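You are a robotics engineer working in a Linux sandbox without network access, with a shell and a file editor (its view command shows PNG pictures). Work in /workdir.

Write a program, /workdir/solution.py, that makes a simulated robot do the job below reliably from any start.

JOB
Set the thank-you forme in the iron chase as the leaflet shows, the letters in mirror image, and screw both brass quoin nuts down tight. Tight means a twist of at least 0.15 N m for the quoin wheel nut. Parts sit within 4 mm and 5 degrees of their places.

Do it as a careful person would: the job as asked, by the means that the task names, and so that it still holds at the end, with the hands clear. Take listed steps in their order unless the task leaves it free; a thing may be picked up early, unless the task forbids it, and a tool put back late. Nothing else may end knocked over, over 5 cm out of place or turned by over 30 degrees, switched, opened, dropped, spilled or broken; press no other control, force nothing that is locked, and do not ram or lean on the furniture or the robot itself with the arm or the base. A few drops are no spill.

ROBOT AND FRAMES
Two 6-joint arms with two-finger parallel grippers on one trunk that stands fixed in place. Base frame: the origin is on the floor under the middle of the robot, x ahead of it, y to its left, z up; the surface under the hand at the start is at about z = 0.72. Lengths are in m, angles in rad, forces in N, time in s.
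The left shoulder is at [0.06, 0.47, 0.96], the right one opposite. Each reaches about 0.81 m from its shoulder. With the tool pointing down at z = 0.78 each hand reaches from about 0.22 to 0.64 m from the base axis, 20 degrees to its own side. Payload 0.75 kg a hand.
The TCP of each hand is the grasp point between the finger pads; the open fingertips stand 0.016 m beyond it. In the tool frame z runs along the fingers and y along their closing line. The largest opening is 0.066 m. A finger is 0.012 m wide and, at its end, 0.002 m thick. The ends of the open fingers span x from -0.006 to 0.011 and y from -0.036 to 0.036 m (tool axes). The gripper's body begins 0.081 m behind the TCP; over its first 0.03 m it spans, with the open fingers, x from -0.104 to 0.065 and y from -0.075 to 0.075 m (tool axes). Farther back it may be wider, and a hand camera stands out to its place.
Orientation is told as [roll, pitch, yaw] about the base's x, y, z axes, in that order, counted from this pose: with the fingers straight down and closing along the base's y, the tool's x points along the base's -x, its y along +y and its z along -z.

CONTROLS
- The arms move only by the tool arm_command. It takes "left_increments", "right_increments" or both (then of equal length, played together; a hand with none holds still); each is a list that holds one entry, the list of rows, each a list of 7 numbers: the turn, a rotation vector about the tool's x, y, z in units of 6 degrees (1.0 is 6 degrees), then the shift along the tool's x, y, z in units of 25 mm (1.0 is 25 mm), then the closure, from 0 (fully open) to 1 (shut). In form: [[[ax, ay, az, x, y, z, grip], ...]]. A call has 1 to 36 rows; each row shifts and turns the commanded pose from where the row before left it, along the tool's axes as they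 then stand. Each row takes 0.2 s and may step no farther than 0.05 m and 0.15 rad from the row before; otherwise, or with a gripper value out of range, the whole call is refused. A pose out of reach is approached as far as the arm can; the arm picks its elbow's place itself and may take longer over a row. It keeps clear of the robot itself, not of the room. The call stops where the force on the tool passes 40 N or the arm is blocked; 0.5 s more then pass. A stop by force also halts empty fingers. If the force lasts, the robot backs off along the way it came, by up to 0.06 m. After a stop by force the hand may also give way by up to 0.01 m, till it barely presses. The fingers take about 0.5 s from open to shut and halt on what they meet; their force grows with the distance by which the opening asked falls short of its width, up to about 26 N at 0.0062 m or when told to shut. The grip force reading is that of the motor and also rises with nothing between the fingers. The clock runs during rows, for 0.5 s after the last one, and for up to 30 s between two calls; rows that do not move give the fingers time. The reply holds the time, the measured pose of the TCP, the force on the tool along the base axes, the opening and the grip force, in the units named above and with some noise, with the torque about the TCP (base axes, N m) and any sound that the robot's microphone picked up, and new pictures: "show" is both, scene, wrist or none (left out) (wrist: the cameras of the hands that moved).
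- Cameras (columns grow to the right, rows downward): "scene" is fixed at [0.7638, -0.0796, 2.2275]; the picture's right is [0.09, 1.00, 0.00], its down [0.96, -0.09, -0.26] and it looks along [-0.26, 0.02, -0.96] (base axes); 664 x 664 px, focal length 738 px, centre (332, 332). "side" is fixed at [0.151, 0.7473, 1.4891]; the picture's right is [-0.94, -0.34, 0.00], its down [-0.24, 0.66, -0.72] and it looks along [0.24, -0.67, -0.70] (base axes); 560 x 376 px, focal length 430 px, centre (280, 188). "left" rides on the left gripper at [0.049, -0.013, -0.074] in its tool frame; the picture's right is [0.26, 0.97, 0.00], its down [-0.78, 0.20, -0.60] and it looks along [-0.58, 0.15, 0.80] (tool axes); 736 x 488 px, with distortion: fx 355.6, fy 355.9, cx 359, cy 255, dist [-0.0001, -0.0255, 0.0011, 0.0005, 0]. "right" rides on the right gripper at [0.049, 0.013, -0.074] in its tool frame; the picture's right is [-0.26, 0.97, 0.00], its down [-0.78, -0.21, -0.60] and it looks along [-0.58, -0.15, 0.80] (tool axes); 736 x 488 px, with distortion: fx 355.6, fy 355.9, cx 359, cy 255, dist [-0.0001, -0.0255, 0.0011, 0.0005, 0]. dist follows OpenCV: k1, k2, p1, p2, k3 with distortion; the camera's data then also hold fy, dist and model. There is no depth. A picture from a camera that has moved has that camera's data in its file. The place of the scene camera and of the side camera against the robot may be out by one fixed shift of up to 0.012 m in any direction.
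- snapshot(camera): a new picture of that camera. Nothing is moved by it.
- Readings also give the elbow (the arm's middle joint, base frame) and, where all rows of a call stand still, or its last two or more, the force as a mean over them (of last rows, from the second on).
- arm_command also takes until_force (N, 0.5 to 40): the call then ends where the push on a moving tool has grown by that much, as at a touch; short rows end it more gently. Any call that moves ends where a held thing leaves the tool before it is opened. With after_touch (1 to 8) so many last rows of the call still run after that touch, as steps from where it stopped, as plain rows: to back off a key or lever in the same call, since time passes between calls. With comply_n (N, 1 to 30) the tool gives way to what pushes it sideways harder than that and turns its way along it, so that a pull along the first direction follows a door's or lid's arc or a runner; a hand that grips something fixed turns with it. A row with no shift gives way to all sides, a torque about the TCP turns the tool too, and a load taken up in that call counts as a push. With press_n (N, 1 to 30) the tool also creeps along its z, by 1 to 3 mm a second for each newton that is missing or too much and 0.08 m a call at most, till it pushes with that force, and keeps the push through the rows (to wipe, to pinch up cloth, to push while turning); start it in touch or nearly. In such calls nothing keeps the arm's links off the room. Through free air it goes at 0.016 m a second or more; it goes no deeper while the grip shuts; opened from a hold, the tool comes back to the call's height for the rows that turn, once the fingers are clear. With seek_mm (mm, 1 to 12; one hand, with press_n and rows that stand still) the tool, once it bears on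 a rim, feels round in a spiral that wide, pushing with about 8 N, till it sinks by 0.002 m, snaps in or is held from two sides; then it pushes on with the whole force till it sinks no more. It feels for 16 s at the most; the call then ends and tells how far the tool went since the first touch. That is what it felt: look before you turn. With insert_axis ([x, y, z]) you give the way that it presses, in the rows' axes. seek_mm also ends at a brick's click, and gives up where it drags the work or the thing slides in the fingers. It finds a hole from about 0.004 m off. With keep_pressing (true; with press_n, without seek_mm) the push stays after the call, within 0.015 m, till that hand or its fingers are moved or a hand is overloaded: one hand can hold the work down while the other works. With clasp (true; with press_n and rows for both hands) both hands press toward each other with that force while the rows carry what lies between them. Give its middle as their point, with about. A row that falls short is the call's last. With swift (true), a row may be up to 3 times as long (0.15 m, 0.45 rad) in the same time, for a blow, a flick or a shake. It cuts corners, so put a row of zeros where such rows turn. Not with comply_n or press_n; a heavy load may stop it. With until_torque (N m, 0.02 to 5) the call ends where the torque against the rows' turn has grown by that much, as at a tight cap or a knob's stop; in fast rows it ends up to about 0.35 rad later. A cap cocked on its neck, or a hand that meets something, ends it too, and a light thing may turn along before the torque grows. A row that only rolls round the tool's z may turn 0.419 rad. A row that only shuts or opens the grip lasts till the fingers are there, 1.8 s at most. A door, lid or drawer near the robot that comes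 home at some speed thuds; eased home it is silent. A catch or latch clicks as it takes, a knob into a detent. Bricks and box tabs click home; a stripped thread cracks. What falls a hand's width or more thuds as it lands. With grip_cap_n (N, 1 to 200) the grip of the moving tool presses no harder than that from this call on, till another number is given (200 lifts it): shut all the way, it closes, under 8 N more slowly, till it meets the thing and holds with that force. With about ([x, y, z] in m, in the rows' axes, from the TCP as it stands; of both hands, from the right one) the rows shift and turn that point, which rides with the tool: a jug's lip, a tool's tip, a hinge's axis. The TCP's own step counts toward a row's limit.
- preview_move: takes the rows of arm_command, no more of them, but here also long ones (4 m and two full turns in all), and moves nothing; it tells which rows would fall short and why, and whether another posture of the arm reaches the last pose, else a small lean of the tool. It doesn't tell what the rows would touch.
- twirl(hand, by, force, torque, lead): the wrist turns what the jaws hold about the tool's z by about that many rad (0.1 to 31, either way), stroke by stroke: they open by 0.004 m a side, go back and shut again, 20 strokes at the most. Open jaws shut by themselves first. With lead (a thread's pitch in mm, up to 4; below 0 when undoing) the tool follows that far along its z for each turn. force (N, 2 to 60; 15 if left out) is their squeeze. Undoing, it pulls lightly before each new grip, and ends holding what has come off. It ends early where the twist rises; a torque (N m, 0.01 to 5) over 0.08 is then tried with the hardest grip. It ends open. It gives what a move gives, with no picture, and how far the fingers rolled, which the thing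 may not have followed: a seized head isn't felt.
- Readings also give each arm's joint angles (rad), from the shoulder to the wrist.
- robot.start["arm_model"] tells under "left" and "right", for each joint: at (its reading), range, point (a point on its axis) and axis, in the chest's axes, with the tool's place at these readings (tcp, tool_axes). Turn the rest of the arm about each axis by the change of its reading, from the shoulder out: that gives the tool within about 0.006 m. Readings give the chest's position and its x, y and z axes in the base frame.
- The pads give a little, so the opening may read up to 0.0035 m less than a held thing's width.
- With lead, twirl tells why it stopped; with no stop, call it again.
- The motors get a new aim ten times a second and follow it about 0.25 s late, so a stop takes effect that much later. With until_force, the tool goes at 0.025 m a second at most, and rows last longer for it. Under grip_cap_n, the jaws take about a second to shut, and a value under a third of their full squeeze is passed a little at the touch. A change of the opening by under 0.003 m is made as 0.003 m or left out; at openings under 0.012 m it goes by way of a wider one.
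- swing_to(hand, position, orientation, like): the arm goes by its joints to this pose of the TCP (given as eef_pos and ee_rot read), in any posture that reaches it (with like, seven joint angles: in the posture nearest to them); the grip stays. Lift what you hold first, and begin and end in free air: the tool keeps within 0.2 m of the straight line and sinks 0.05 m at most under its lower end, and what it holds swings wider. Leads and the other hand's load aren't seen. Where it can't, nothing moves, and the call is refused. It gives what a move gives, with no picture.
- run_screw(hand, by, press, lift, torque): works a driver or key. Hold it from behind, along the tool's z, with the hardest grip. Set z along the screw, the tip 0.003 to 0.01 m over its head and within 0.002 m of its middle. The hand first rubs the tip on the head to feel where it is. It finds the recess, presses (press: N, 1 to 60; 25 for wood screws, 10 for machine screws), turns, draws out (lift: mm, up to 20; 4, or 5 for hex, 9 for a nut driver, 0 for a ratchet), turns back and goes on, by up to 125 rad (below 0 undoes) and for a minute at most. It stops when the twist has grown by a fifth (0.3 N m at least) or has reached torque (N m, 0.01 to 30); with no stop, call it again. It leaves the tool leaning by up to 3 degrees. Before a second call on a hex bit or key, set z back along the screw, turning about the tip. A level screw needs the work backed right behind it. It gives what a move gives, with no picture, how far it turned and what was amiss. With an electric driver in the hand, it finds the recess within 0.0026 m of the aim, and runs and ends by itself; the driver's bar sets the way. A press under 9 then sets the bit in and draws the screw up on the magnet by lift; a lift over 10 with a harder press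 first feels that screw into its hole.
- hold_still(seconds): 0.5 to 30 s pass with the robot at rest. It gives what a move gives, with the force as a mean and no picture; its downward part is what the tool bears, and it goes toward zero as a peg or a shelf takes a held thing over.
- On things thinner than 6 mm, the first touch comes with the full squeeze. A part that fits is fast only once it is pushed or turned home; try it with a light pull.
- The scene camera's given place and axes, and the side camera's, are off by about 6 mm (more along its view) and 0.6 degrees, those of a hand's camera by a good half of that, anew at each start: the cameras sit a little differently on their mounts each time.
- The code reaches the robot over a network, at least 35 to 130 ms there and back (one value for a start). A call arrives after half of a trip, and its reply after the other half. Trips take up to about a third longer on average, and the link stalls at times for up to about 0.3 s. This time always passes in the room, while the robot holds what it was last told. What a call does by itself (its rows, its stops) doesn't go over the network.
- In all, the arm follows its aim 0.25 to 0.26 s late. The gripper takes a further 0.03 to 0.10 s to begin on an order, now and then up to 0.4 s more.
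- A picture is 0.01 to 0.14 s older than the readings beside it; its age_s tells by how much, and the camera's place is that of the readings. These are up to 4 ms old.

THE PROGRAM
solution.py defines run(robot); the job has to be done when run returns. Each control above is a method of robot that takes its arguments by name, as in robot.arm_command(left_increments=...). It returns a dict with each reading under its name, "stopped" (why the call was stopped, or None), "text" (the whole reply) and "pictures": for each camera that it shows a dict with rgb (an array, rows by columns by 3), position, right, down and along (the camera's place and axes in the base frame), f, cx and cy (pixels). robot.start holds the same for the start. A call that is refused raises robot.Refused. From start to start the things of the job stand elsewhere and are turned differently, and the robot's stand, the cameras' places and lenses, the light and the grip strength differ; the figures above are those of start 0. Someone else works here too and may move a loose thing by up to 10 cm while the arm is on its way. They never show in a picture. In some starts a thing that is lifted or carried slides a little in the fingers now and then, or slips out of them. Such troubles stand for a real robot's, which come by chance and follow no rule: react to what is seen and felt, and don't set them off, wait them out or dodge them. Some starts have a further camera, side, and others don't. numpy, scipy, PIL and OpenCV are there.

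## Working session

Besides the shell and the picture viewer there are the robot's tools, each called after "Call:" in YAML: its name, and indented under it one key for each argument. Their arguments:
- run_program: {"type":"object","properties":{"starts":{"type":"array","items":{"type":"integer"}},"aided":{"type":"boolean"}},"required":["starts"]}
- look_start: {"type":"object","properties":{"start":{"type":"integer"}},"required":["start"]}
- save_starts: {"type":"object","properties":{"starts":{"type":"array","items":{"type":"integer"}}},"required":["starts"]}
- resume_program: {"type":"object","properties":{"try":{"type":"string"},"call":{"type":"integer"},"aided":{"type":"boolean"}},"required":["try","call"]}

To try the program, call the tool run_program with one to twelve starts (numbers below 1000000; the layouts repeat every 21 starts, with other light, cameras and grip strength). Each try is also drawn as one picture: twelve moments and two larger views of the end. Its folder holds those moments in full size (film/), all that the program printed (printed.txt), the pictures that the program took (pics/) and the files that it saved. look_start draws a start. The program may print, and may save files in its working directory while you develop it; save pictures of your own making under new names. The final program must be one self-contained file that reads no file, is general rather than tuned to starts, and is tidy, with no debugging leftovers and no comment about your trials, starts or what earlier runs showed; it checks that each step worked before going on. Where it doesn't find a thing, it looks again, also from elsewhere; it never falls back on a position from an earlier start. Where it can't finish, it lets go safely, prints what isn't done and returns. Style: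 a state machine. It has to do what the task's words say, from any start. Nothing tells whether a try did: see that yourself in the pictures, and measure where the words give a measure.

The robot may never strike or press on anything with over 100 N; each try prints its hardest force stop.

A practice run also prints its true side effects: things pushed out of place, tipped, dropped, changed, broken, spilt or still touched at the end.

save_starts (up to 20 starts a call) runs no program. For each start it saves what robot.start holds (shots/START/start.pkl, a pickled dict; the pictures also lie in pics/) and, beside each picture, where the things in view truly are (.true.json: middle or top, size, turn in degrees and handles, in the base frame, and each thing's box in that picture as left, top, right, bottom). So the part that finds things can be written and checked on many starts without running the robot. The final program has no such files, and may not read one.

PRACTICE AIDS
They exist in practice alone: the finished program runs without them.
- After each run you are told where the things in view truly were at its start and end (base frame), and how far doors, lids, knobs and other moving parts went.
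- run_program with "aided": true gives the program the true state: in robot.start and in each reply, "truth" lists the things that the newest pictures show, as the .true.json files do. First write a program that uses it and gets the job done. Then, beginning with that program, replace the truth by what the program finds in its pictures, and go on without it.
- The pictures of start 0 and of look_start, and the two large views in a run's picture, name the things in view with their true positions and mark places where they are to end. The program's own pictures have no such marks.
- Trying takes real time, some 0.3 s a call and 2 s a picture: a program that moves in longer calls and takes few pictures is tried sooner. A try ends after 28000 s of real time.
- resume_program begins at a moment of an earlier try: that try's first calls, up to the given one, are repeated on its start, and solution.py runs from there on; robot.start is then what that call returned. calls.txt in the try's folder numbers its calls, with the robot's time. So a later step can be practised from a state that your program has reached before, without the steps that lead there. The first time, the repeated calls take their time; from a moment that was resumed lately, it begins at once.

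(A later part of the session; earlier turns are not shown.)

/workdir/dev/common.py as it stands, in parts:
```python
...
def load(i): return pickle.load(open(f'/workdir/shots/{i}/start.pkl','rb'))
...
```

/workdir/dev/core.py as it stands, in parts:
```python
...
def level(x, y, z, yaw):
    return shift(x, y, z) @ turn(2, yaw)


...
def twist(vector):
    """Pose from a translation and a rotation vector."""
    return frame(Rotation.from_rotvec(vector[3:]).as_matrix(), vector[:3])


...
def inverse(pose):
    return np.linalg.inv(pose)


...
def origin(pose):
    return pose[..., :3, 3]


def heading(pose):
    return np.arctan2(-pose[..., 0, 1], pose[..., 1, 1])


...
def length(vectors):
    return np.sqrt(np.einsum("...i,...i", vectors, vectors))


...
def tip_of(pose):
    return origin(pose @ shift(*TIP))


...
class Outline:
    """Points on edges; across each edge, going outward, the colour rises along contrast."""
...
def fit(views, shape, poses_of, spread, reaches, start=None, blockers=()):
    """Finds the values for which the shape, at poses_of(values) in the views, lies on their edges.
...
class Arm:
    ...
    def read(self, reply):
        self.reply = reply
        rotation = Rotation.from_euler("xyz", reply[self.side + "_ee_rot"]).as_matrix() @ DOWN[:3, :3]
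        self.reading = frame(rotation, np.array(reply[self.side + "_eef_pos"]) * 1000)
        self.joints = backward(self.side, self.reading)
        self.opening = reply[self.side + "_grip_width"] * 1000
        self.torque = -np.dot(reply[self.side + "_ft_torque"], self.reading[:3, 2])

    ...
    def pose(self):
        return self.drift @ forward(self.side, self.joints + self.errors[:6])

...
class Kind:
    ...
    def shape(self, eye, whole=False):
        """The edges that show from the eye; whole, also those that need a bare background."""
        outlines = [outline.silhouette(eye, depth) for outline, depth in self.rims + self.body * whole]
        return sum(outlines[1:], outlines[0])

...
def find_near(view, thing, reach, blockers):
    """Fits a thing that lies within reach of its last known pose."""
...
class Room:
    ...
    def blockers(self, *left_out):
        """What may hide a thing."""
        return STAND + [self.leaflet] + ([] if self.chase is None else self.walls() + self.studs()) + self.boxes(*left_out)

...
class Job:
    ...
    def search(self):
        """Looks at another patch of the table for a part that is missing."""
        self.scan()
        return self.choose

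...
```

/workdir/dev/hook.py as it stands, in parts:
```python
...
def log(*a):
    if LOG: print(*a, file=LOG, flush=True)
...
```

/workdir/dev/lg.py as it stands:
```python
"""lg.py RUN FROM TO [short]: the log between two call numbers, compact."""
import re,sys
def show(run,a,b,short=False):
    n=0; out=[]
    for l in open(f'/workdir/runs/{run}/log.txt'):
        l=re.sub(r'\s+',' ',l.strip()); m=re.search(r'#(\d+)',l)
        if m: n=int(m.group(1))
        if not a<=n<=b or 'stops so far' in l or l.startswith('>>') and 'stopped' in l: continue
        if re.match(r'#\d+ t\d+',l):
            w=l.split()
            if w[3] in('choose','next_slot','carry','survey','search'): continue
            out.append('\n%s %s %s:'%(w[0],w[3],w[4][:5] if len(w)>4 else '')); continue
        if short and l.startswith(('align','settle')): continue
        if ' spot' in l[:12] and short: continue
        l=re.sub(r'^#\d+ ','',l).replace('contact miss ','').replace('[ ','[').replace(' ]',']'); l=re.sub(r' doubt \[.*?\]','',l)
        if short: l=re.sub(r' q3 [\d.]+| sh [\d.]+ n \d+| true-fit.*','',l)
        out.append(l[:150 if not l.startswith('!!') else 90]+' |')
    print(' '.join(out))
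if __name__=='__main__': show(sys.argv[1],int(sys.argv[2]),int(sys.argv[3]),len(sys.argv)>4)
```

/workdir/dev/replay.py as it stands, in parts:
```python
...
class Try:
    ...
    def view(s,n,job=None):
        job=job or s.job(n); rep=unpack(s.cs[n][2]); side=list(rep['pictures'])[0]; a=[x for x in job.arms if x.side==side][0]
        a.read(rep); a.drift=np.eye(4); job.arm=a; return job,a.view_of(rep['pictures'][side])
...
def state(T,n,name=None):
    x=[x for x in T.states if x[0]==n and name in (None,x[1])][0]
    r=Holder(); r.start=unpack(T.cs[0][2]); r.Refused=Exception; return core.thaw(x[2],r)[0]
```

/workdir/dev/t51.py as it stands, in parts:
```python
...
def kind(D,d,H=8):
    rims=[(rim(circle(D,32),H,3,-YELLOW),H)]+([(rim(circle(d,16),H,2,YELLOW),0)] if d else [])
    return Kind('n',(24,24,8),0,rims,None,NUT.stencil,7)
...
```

View /workdir/tmp/a.png

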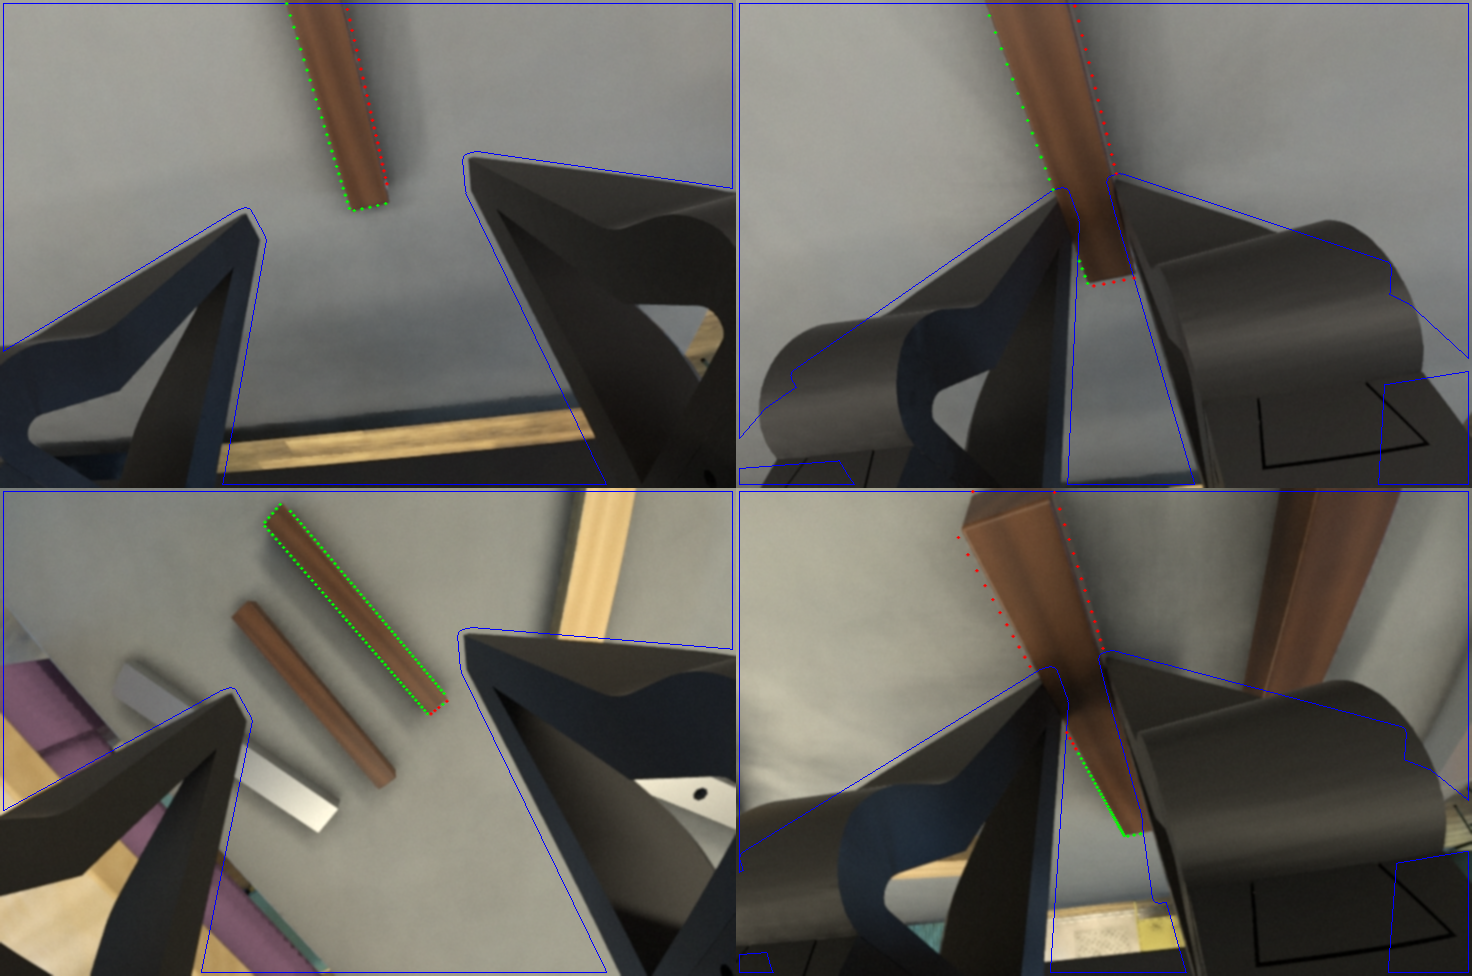

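```bash
cd /workdir/dev; python - <<'E'
import json,glob,re,collections,numpy as np
d=json.load(open(glob.glob('/workdir/shots/13/pics/*scene*.true.json')[0]))
for t in (d if isinstance(d,list) else d.get('things',d)):
    if any(k in t['name'] for k in('furn','regl','quoin')): print({k:t[k] for k in t if k in('name','size','foot_top_z')})
o=collections.defaultdict(list)
for f in glob.glob('/workdir/runs/023*/log.txt'):
    for l in open(f):
        m=re.match(r'#(\d+) t\d+ cpu\d+ (\w+) ?(.*)',l)
        if m: k=m.group(3)
        m=re.search(r'in hand.*open ([\d.]+)',l)
        if m: o[k].append(float(m.group(1)))
for k,v in o.items(): print(k,np.percentile(v,[5,50,95]))
E
```

```text
{'name': 'wide furniture block', 'size': [0.144, 0.027, 0.014], 'foot_top_z': [0.72, 0.734]}
{'name': 'wide furniture block', 'size': [0.144, 0.027, 0.014], 'foot_top_z': [0.72, 0.734]}
{'name': 'narrow furniture block', 'size': [0.016, 0.15, 0.014], 'foot_top_z': [0.72, 0.734]}
{'name': 'narrow furniture block', 'size': [0.016, 0.15, 0.014], 'foot_top_z': [0.72, 0.734]}
{'name': 'reglet strip', 'size': [0.144, 0.012, 0.014], 'foot_top_z': [0.72, 0.734]}
{'name': 'quoin bar', 'size': [0.176, 0.026, 0.014], 'foot_top_z': [0.72, 0.734]}
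narrow furniture [14.7 14.8 15. ]
wide furniture [25.6 25.8 26. ]
K [25.6 40.8 41. ]
N [29.2 35.2 41. ]
A [30.7 40.8 41. ]
H [28.1 40.8 41. ]
T [23.78 24.1  40.92]
reglet [10.7 10.8 11. ]
heart [26.7 40.8 41. ]
U [40.7 40.8 41. ]
O [29.8 40.8 41. ]
Y [26.7 40.8 41. ]
quoin [25.3 25.6 26. ]
nut [22.3   22.5   22.885]
```

```bash
cd /workdir/dev; export OMP_NUM_THREADS=1 OPENBLAS_NUM_THREADS=1; cat > t81.py <<'E'
from replay import *
from core import *
for arg in sys.argv[1:]:
    run,n=arg.split(':'); n=int(n); T=Try(run)
    j=state(T,n,'recover'); a=j.arm; P=a.pose@a.in_hand
    print(run,j.thing.kind.name,'at stop',origin(P),np.degrees(heading(P)).round(), 'chase',origin(j.room.chase)[:2], T.cs[n][2]['stopped'][:40], len(list(T.cs[n][1].values())[0][0]))
    a.read(T.cs[n-1][2]); Q=a.pose@a.in_hand; print('   call began',origin(Q),np.degrees(heading(Q)).round())
    for x in T.states:
        if x[0]>n and x[1]=='grasp':
            k=state(T,x[0],'grasp')
            if k.thing.kind is j.thing.kind: print('   next',x[0],origin(k.thing.pose),np.degrees(heading(k.thing.pose)).round(),'score %.2f'%k.thing.score); break
E
python t81.py 018_start0:109 023_start13:758 023_start13:886 023_start2:847 018_start14:944 2>&1 | tail -20;  python t81.py 017_start13:849 017_start2:813 016_start10:79 2>&1 | tail -9
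```

```text
018_start0 narrow furniture at stop [ 477.3 -269.8  758.6] -83.0 chase [483.8 -74.4] stopped in row 13 (right hand): the held 31
   call began [ 395.6 -357.   759.8] -139.0
   next 120 [ 643.3 -451.9  720. ] 122.0 score 0.94
023_start13 narrow furniture at stop [ 377.8 -408.4  744.8] 3.0 chase [477.1  21.3] stopped in row 6 (right hand): the held  7
   call began [ 378.5 -407.9  711.9] 3.0
   next 795 [ 379. -410.  720.] 3.0 score 0.92
023_start13 quoin at stop [503.9 -94.1 776.3] 7.0 chase [477.1  21.3] stopped in row 16 (right hand): the held 21
   call began [ 622.  -318.5  753. ] 48.0
   next 897 [ 535.2 -129.8  720. ] -0.0 score 0.94
023_start2 quoin at stop [ 440.6 -149.   768.8] 78.0 chase [476.3 -75.5] stopped in row 12 (right hand): the held 17
   call began [ 474.6 -321.7  757.8] 54.0
   next 858 [ 705.9 -418.3  720. ] 26.0 score 1.00
018_start14 quoin at stop [ 763.  -358.7  742.6] -34.0 chase [475.5 -76.3] stopped in row 5 (right hand): the held  6
   call began [ 764.2 -358.2  718.3] -34.0
   next 955 [ 766.4 -344.8  720. ] -26.0 score 1.00
017_start13 narrow furniture at stop [ 453.5 -313.6  754.6] 3.0 chase [477.5  21.3] stopped in row 9 (right hand): the held  20
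   call began [ 380.8 -407.1  751.7] 4.0
   next 860 [ 417.9 -360.2  720. ] -0.0 score 0.91
017_start2 wide furniture at stop [ 299.6 -334.1  759.8] 86.0 chase [476.3 -75.9] stopped in row 6 (right hand): the held  6
   call began [ 300.1 -334.   719.9] 87.0
   next 834 [ 302.3 -340.8  720. ] 89.0 score 0.95
016_start10 quoin at stop [ 599.5 -195.   763.6] 53.0 chase [ 528.6 -124.1] stopped in row 9 (right hand): the held  17
   call began [ 706.3 -324.4  757.6] 17.0
   next 86 [ 630.4 -469.3  720. ] 34.0 score 1.00
```

```bash
cd /workdir/runs; python3 - <<'E'
import re,glob
for f in sorted(glob.glob('018*/log.txt')+glob.glob('023*/log.txt')):
    out=[];st='';cur=None
    for l in open(f):
        m=re.match(r'#(\d+) t\d+ cpu\d+ (\w+) ?(.*)',l)
        if m:
            st=m.group(2); kind=m.group(3)
            if st=='start_nut': out.append('| #%s %s '%(m.group(1),cur))
        m=re.search(r'plan.* (left|right) tilt (\d+)',l)
        if m: cur=m.group(1)[0]+m.group(2)
        if st=='start_nut':
            m=re.search(r'q3 ([\d.]+)',l)
            if m and out[-1].endswith(' '): out[-1]+='q'+m.group(1)+':'
            if 'held' in l and l.strip().startswith('held'): out[-1]+=l.split()[1][0]
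            if l.startswith('!!'): out[-1]+=' !'+('left' if 'left the' in l else 'force' if 'force' in l else l.split(':')[1][:18])
    if out: print(f[:-8],*out)
E
```

```text
018_start0 | #944 l19 q0.82:T | #1133 r0 q1.22:T
018_start1 | #865 l19 q0.82:T | #1045 r0 q1.27:T
018_start14 | #1030 l19 q1.02: !left | #1319 r0 q1.29:T
018_start15 | #1028 l13 q0.65:T | #1278 r6 q0.83:T
018_start5 | #917 l0 q1.05:T | #1105 r0 q0.76:T
018_start7 | #852 l13 q0.57:T | #1033 r0 q1.22:T
018_start8 | #921 l6 q0.91:T | #1110 r0 q0.99:T
023_start10 | #932 r0 q1.17:T | #1136 r0 q1.15:T
023_start11 | #877 l25 q1.50:FFF ! the part has turn | #899 l25 q1.69:T | #1100 r0 q0.83:T
023_start13 | #977 l38  !force | #985 l38 q1.07:T | #1167 r0 q0.78:FFT
023_start16 | #901 l13 q0.76:T | #1142 r6 q0.80:T
023_start17 | #903 l19 q0.86:T | #1106 r0 q1.29:T
023_start18 | #910 l25 q0.90:T | #1098 r0  !force | #1107 r0 q1.24:T
023_start19 | #947 l32 q1.28:T | #1195 r6 q0.93:T
023_start25 | #983 l19 q0.84:T | #1183 r0 q1.26:T
023_start35 | #929 l32 q1.24:FFF ! the nut is not wh | #1159 l19 q0.98: !left
023_start6 | #921 l13 q0.75:T | #1144 r6 q0.90:T
023_start9 | #932 l13 q0.75:T | #1187 r6 q0.86:T
```

```bash
cd /workdir/dev; python lg.py 023_start18 1086 1120 | cut -c1-700;  python lg.py 023_start13 1165 1200 | cut -c1-1000 | head -3; python lg.py 023_start35 1158 1175 | cut -c1-700; python lg.py 023_start11 876 912 | cut -c1-1300;
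```

```text
spot nut:0.92 edge -693 | 
#1086 grasp nut: plan awk 0.0 right tilt 0 tip [0. 0. 1.5] w 24 gap [0. 0.] 486.0 -161.1 745.0 0.4d | near nut sh 0.85 n 41 moved [-0.6 -1.3 -0.1 -0. -0. -0.] | settle 2.2 -> 2.2 in 0 | [-0.2 0.5 -0.9] F [-5.3 -10.2 4.5] tq -0.03 op 35.5 q3 1.23 | settle 1.1 -> 1.1 in 0 | in hand sh 0.97 n 36 [1.2 -0.2 0.2 0. 0. 0.] open 22.4 | in hand sh 1.00 n 36 [-0. -0. -0. -0. -0.6 -0.] open 22.4 | 
#1098 start_nut nut: in hand sh 0.97 n 36 [-0. 0. 0.2 -0. 0.2 -0.] open 22.4 true-fit [-9.5 -1.8] z-55.4 -0.2d | settle 2.2 -> 0.9 in 2 | !! #1103 start_nut: stopped in row 5 (right hand): the force on the tool passed its limit  | 
#1103 recover nut: 
#1107 start_nut nut: in hand sh 0.97 n 36 [-0. 0. 0. -0. 0. -0.] open 22.4 true-fit [-8. -3.4] z-53.4 -0.3d | settle 0.7 -> 0.7 in 0 | [0.5 -0.2 2.6] F [-7.6 -5.3 6.8] tq 0.00 op 22.4 q3 1.24 | [1.3 -0.2 2.2] F [-6.1 -3.1 7.2] tq 0.03 op 22.4 q3 1.21 | [-0.3 -0. -7.] F [7.3 4.6 -15.5] tq 0.03 op 22.4 q3 1.21 | [-0.1 -0. 0.1] F [-4.8 -3. -1.7] tq 0.01 op 22.4 q3 1.21 | held True | 
#1115 screw nut: stroke right 30 tilt 0 | on stud [0.1 0.1 5.9] sh 0.94 n 45 | [0.1 -0.8 1.] F [1.3 1. 3.6] tq 0.03 op 35.5 q3 1.25 | settle 1.3 -> 1.3 in 0 |
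in hand sh 0.72 n 26 [-0. 0.1 -0.2 -0. -0.8 0.] open 22.8 | delivery gap [0. 0.] 476.1 -66.9 745.0 19.4d | 
#1167 start_nut nut: in hand sh 0.89 n 33 [0. 0. 0.3 -0. 0.7 0.] open 22.8 | settle 3.3 -> 1.0 in 1 | [1.4 1.9 1.1] F [-13.8 -12.6 3.8] tq -0.03 op 22.8 q3 0.78 | [1.4 1.3 2.5] F [12.5 11.1 -5.1] tq -0.00 op 22.8 q3 0.82 | [2.4 2.7 6.6] F [16.4 14.6 -5.5] tq 0.03 op 22.8 q3 0.80 | held False | settle 1.4 -> 1.4 in 0 | [0.8 1.1 1.1] F [0.6 1.3 6.2] tq -0.01 op 22.8 q3 0.78 | [2. 2. 2.8] F [11.2 10.8 -4.5] tq 0.01 op 22.8 q3 0.80 | [1.6 1.6 4.8] F [16.5 14.4 -4.4] tq -0.03 op 22.8 q3 0.79 | held False | settle 3.0 -> 3.7 in 2 | [0.8 -0.5 0.7] F [-11.7 -11.8 4.2] tq 0.02 op 22.8 q3 0.80 | [0.3 -0.5 0.8] F [4.4 3.4 -9.1] tq -0.00 op 22.8 q3 0.82 | [-0.2 -0.2 -6.8] F [6.1 7.5 -17.7] tq -0.01 op 22.8 q3 0.82 | [-0.1 0.1 -0.2] F [-12.8 -13. 3.] tq 0.01 op 22.8 q3 0.82 | held True | 
#1188 screw nut: stroke right 30 tilt 0 | on stud [0.8 -0.5 5.7] sh 0.88 n 42 | [0.3 0.5 0.3] F [-3.2 -2.2 3.] tq -0.00 op 34.8 q3 0.80 | settle 0.7 -> 0.7 in 0 | [1.8 -2.3 -1.] F [19. 17.1 -7.7] tq 0.07 op 22.7 q3 0.80 | wring 0 tq 0.07 J6 turned 3.76 | 

#1159 start_nut nut: in hand sh 0.92 n 33 [-0.1 -0.1 -3. 0. -0.1 -0.] open 22.3 true-fit [5.4 0.] z-48.2 40.1d | settle 2.6 -> 0.7 in 1 | [0.7 -0.8 2.1] F [-5.6 8.8 7.1] tq 0.02 op 22.3 q3 0.98 | !! #1164 start_nut: stopped in row 16 (left hand): the held thing left the tool; the comma | 
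#1164 recover nut: !! #1166 recover: the nut is not where it was | 
#1166 recover nut: 
#1169 check_stud nut: on stud [-0.8 -0.1 3.] sh 1.00 n 48 | 
#1173 screw nut: stroke right 30 tilt 0 |

#877 start_nut nut: in hand sh 0.97 n 38 [-0.1 -0. 0.3 0. 0.4 0.] open 22.8 | settle 0.6 -> 0.6 in 0 | [-0.1 -0.8 2.4] F [-5.3 4.8 6.2] tq -0.01 op 22.2 q3 1.50 | [-0.4 -3.2 2.1] F [-8.8 6.7 4.9] tq 0.04 op 22.2 q3 1.04 | [0.3 -0.5 -0.3] F [5. -5. -5.8] tq -0.02 op 22.2 q3 1.03 | held False | settle 1.9 -> 1.5 in 1 | [0. -0.3 2.1] F [-3.5 3.2 5.7] tq -0.08 op 22.2 q3 1.50 | [0.8 -2.5 2.3] F [-7.9 7.7 3.6] tq 0.06 op 22.2 q3 1.04 | [1.5 -0.3 -0.1] F [6. -5.6 -5.5] tq -0.01 op 22.2 q3 1.04 | held False | settle 0.8 -> 0.8 in 0 | [0.8 -1. 1.6] F [-6.2 6.3 4.8] tq -0.05 op 22.2 q3 1.49 | [-0.1 -2.8 1.9] F [-9. 7.8 4.1] tq 0.02 op 22.2 q3 1.02 | [-0.6 0.4 -0.3] F [3.5 -3. -5.8] tq -0.05 op 22.2 q3 1.01 | held False | in hand sh 0.56 n 20 [7. 0. -0.4 0.1 11.9 -0.] open 22.2 | !! #895 start_nut: the part has turned in the fingers | 
#895 recover nut: 
#899 start_nut nut: in hand sh 0.86 n 31 [-0. -0. 0.2 0.1 0.9 -0.] open 22.2 | settle 1.1 -> 1.1 in 0 | [-0.2 -0.4 2.8] F [-11.9 12.3 14.] tq -0.13 op 22.2 q3 1.69 | [0.1 -0.1 2.7] F [-11.1 9.1 7.4] tq 0.09 op 22.2 q3 0.98 | [-0.2 0.2 -6.9] F [17.4 -16.3 -15.8] tq -0.07 op 22.2 q3 0.98 | [-0.1 0.2 0.1] F [7. -5.8 -1.6] tq 0.07 op 22.2 q3 0.98 | held True | 
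#907 screw nut: stroke left 30 tilt 0 | on stud [0. 0.6 6.4] sh 0.96 n 46 | [0.1 1.5 -2.7] F [-6.8 9.3 3.4] tq -0.04 op 35.1 q3 1.04 | settle 3.1 -> 2.2 in 1 |
```

```bash
cd /workdir/dev; python lg.py 023_start9 315 345 | cut -c1-1200;  python lg.py 023_start11 200 235 | cut -c1-1200
```

```text
[2.1 -0.4 1.2] F [-3.4 4.9 3.9] tq 0.09 op 0.0 q3 1.07 | [-15.3 -13. -0.7] F [-15.2 12.6 4.5] tq -0.04 op 0.0 q3 0.79 | [-6.9 -7.4 1.3] F [12.4 -18.3 -6.2] tq 0.06 op 0.0 q3 0.86 | 
#319 nudge A: align [-0.3 -0.2 0.7] | near A sh 0.21 n 16 moved [-3. -11.2 0. -0. -0. -18.7] | near A sh 0.32 n 24 moved [7.9 8.5 -0. -0. -0. -18.1] | align [0.1 0.8 0.1] | near A sh 0.47 n 36 moved [12.9 -2.6 0. -0. -0. 19.2] true-fit [13.9 -3.] z0.0 -1.6d | near A sh 0.38 n 29 moved [-10.4 -4.1 0. 0. -0. 2.3] true-fit [-6.9 -1.5] z0.1 15.4d | align [-0.3 0.6 -0.1] | near A sh 0.32 n 24 moved [11.3 -7.6 0. -0. -0. -8.2] | near A sh 0.46 n 35 moved [-13.9 1.8 -0. 0. -0. 18.4] true-fit [-3.3 -7.3] z0.1 -0.8d | align [0.1 -0.6 0.3] | near A sh 0.36 n 27 moved [4.9 7.4 0. -0. 0. 29.] | near A sh 0.33 n 25 moved [-10.2 -1.2 -0. 0. 0. 17.5] true-fit [-7.1 -4.3] z0.1 0.2d | !! #331 nudge: the A is not where it was | 
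#331 recover A: spot Y:0.72 L:0.64 A:0.55 edge -639 | 
#337 inspect A: spot A:0.74 wid:0.42 edge -639 | 
#341 grasp A: plan awk 4.4 right tilt 38 tip [3.1 0. 8.] w 32 gap [4.7 21.1] 564.8 -28.7 726.0 0.7d | near A sh 0.83 n 63 moved [0.3 0.2 -0.1 0. 0. 0.1] true-fit [0.5 -4.8] z0.1 -0.6d | settle 1.8 -> 1.8 in 0 |
[0.7 -0.8 -1.4] F [-11.7 -7.8 3.9] tq 0.00 op 0.0 q3 0.83 | [-0.3 -2.1 -2.6] F [-13.7 -11.5 2.9] tq -0.01 op 0.0 q3 0.74 | [2.1 -2.3 0.8] F [15.7 12.2 -5.9] tq 0.07 op 0.0 q3 0.81 | 
#204 nudge wide: align [0. -0.1 -0.2] | near wide furniture sh 0.00 n 0 moved [-3.6 12. 0. -0. 0. 0.] | near wide furniture sh 0.00 n 0 moved [-3.6 12. 0. -0. 0. 0.] | align [-0.1 -0.2 -0.] | near wide furniture sh 0.01 n 1 moved [-10.8 11. -0. -0. -0. -1.1] | near wide furniture sh 0.00 n 0 moved [-2.4 10.8 0. -0. 0. -1.] | align [0.2 -0.6 -0.7] | near wide furniture sh 0.00 n 0 moved [0. 0. 0. -0. 0. 0.] | near wide furniture sh 0.02 n 2 moved [7.2 0. -0. -0. 0. 0.] | align [0.3 -0.2 0.1] | near wide furniture sh 0.00 n 0 moved [-2.4 7.2 0. -0. 0. 0.] | near wide furniture sh 0.00 n 0 moved [-6. 7.2 0. -0. 0. 0.] | !! #216 nudge: the wide furniture is not where it was | 
#216 recover wide: spot wid:0.98 U:0.76 L:0.75 edge -590 | 
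#223 inspect wide: spot wid:0.98 Y:0.48 edge -590 | 
#226 adopt wide: 
#226 nudge wide: align [0. -0.1 0.3] | near wide furniture sh 1.00 n 114 moved [-0.2 -0.5 -0.1 0. -0. 0.1] true-fit [0.8 0.8] z0.1 -0.0d | push dir -0 gaps [94. 7.9] left tilt 21 open 56 stroke 102.9 | settle 1.4 -> 1.4 in 0 | [-1.1 -0. -1.6] F [-4.9 6.9 3.8] tq 0.03 op 55.8 q3 1.27 | [-4.1 -1.2 -2.6] F [-13.6 12.3 2.2] tq -0.02 op 55.8 q3 0.72 | [0.5 -0.8 1.9] F [13.7 -15.7 -6.5] tq 0.02 op 55.8 q3 0.78 | 
#235 nudge wide: align [-0.5 0.2 0.2] |
```

```bash
cd /workdir/dev; export OMP_NUM_THREADS=1 OPENBLAS_NUM_THREADS=1; cat > t82.py <<'E'
"""Variants of the silhouette for sides seen at a grazing angle."""
from replay import *
from core import *
import re,glob
def variant(mode,lim):
    def sil(self,eye,depth):
        g=((eye-self.points)*self.outward).sum(1)/length(eye-self.points)
        d=np.where(g>0,depth,0.0)
        if mode=='top': d=np.where(g>lim,depth,0.0)
        if mode=='ramp': d=depth*np.clip(g/lim,0,1)
        o=Outline(self.points-np.outer(d,[0,0,1]),self.along,self.outward,self.contrast,self.either_way)
        return o[(g<0.015)|(g>lim)|(depth<10)] if mode=='drop' else o
    return sil
V=[('now',0),('top',.13),('top',.25),('ramp',.2),('ramp',.35),('drop',.15)]
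res={v:[] for v in V}
for run in sys.argv[1:]:
    T=Try(run); st=None; first=True
    for l in open(f'/workdir/runs/{run}/log.txt'):
        m=re.match(r'#(\d+) t\d+ cpu\d+ (\w+) ?(.*)',l)
        if m: st=m.group(2); first=True; k=m.group(3)
        m=re.search(r'#(\d+) near',l)
        if m and st=='grasp': nn=int(m.group(1))
        m=re.search(r'#(\d+) in hand',l)
        if m and st=='grasp' and first and k[:3] in('nar','reg','wid'):
            first=False; n=int(m.group(1))
            j,v0=T.view(nn); thing=j.thing; j1,v=T.view(n); a=j1.arm
            for var in V:
                Outline.silhouette=variant(*var)
                f0=find_near(v0,thing,7,j.room.blockers(thing))
                tip=level(*tip_of(a.pose),heading(a.pose)); held=inverse(tip)@f0.pose
                f=fit([v],lambda eye:thing.kind.shape(eye,whole=True),lambda x:[tip@twist(x)@held],np.array([3,3,4,.03,.04,.03]),(22,15,10,7,5,4))
                res[var].append((k[:3],f0.share,f.values[2],f.values[4]*57,f.share))
pickle.dump(res,open('/workdir/tmp/sil_%s.pkl'%sys.argv[1],'wb'))
E
python t82.py 023_start10 023_start11 023_start13 023_start16 023_start17 023_start18 & python t82.py 023_start19 023_start2 023_start25 023_start35 023_start6 023_start9; wait
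python - <<'E'
import pickle,glob,numpy as np
np.set_printoptions(precision=2,suppress=True)
R=[pickle.load(open(f,'rb')) for f in glob.glob('/workdir/tmp/sil_*.pkl')]
for v in R[0]:
    rows=sum((r[v] for r in R),[])
    print(v,*[(k,np.array([r[1:] for r in rows if r[0]==k]).mean(0),np.array([r[2] for r in rows if r[0]==k]).std().round(1)) for k in('nar','reg','wid')])
E
```

```text
('now', 0) ('nar', array([ 0.86, -3.06, -0.91,  0.95]), np.float64(2.0)) ('reg', array([ 0.93, -1.81, -0.8 ,  1.  ]), np.float64(1.8)) ('wid', array([ 0.99, -0.79, -0.2 ,  0.99]), np.float64(0.5))
('top', 0.13) ('nar', array([ 0.99, -0.59, -0.12,  0.96]), np.float64(1.6)) ('reg', array([0.96, 1.31, 0.66, 0.98]), np.float64(2.8)) ('wid', array([ 0.99, -0.73, -0.19,  1.  ]), np.float64(0.5))
('top', 0.25) ('nar', array([ 0.99, -0.59, -0.12,  0.96]), np.float64(1.6)) ('reg', array([0.94, 1.5 , 0.77, 1.  ]), np.float64(2.8)) ('wid', array([ 0.99, -0.72, -0.19,  1.  ]), np.float64(0.6))
('ramp', 0.2) ('nar', array([ 0.97, -1.6 , -0.5 ,  0.95]), np.float64(2.1)) ('reg', array([ 0.98, -0.48, -0.29,  1.  ]), np.float64(2.9)) ('wid', array([ 0.99, -0.73, -0.2 ,  1.  ]), np.float64(0.5))
('ramp', 0.35) ('nar', array([ 0.99, -1.1 , -0.44,  0.96]), np.float64(1.9)) ('reg', array([0.98, 0.3 , 0.07, 1.  ]), np.float64(2.9)) ('wid', array([ 0.99, -0.74, -0.2 ,  1.  ]), np.float64(0.5))
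('drop', 0.15) ('nar', array([ 0.99, -0.1 ,  0.03,  0.98]), np.float64(0.8)) ('reg', array([1.  , 0.08, 0.19, 0.98]), np.float64(0.4)) ('wid', array([ 0.99, -0.72, -0.19,  0.99]), np.float64(0.5))
```

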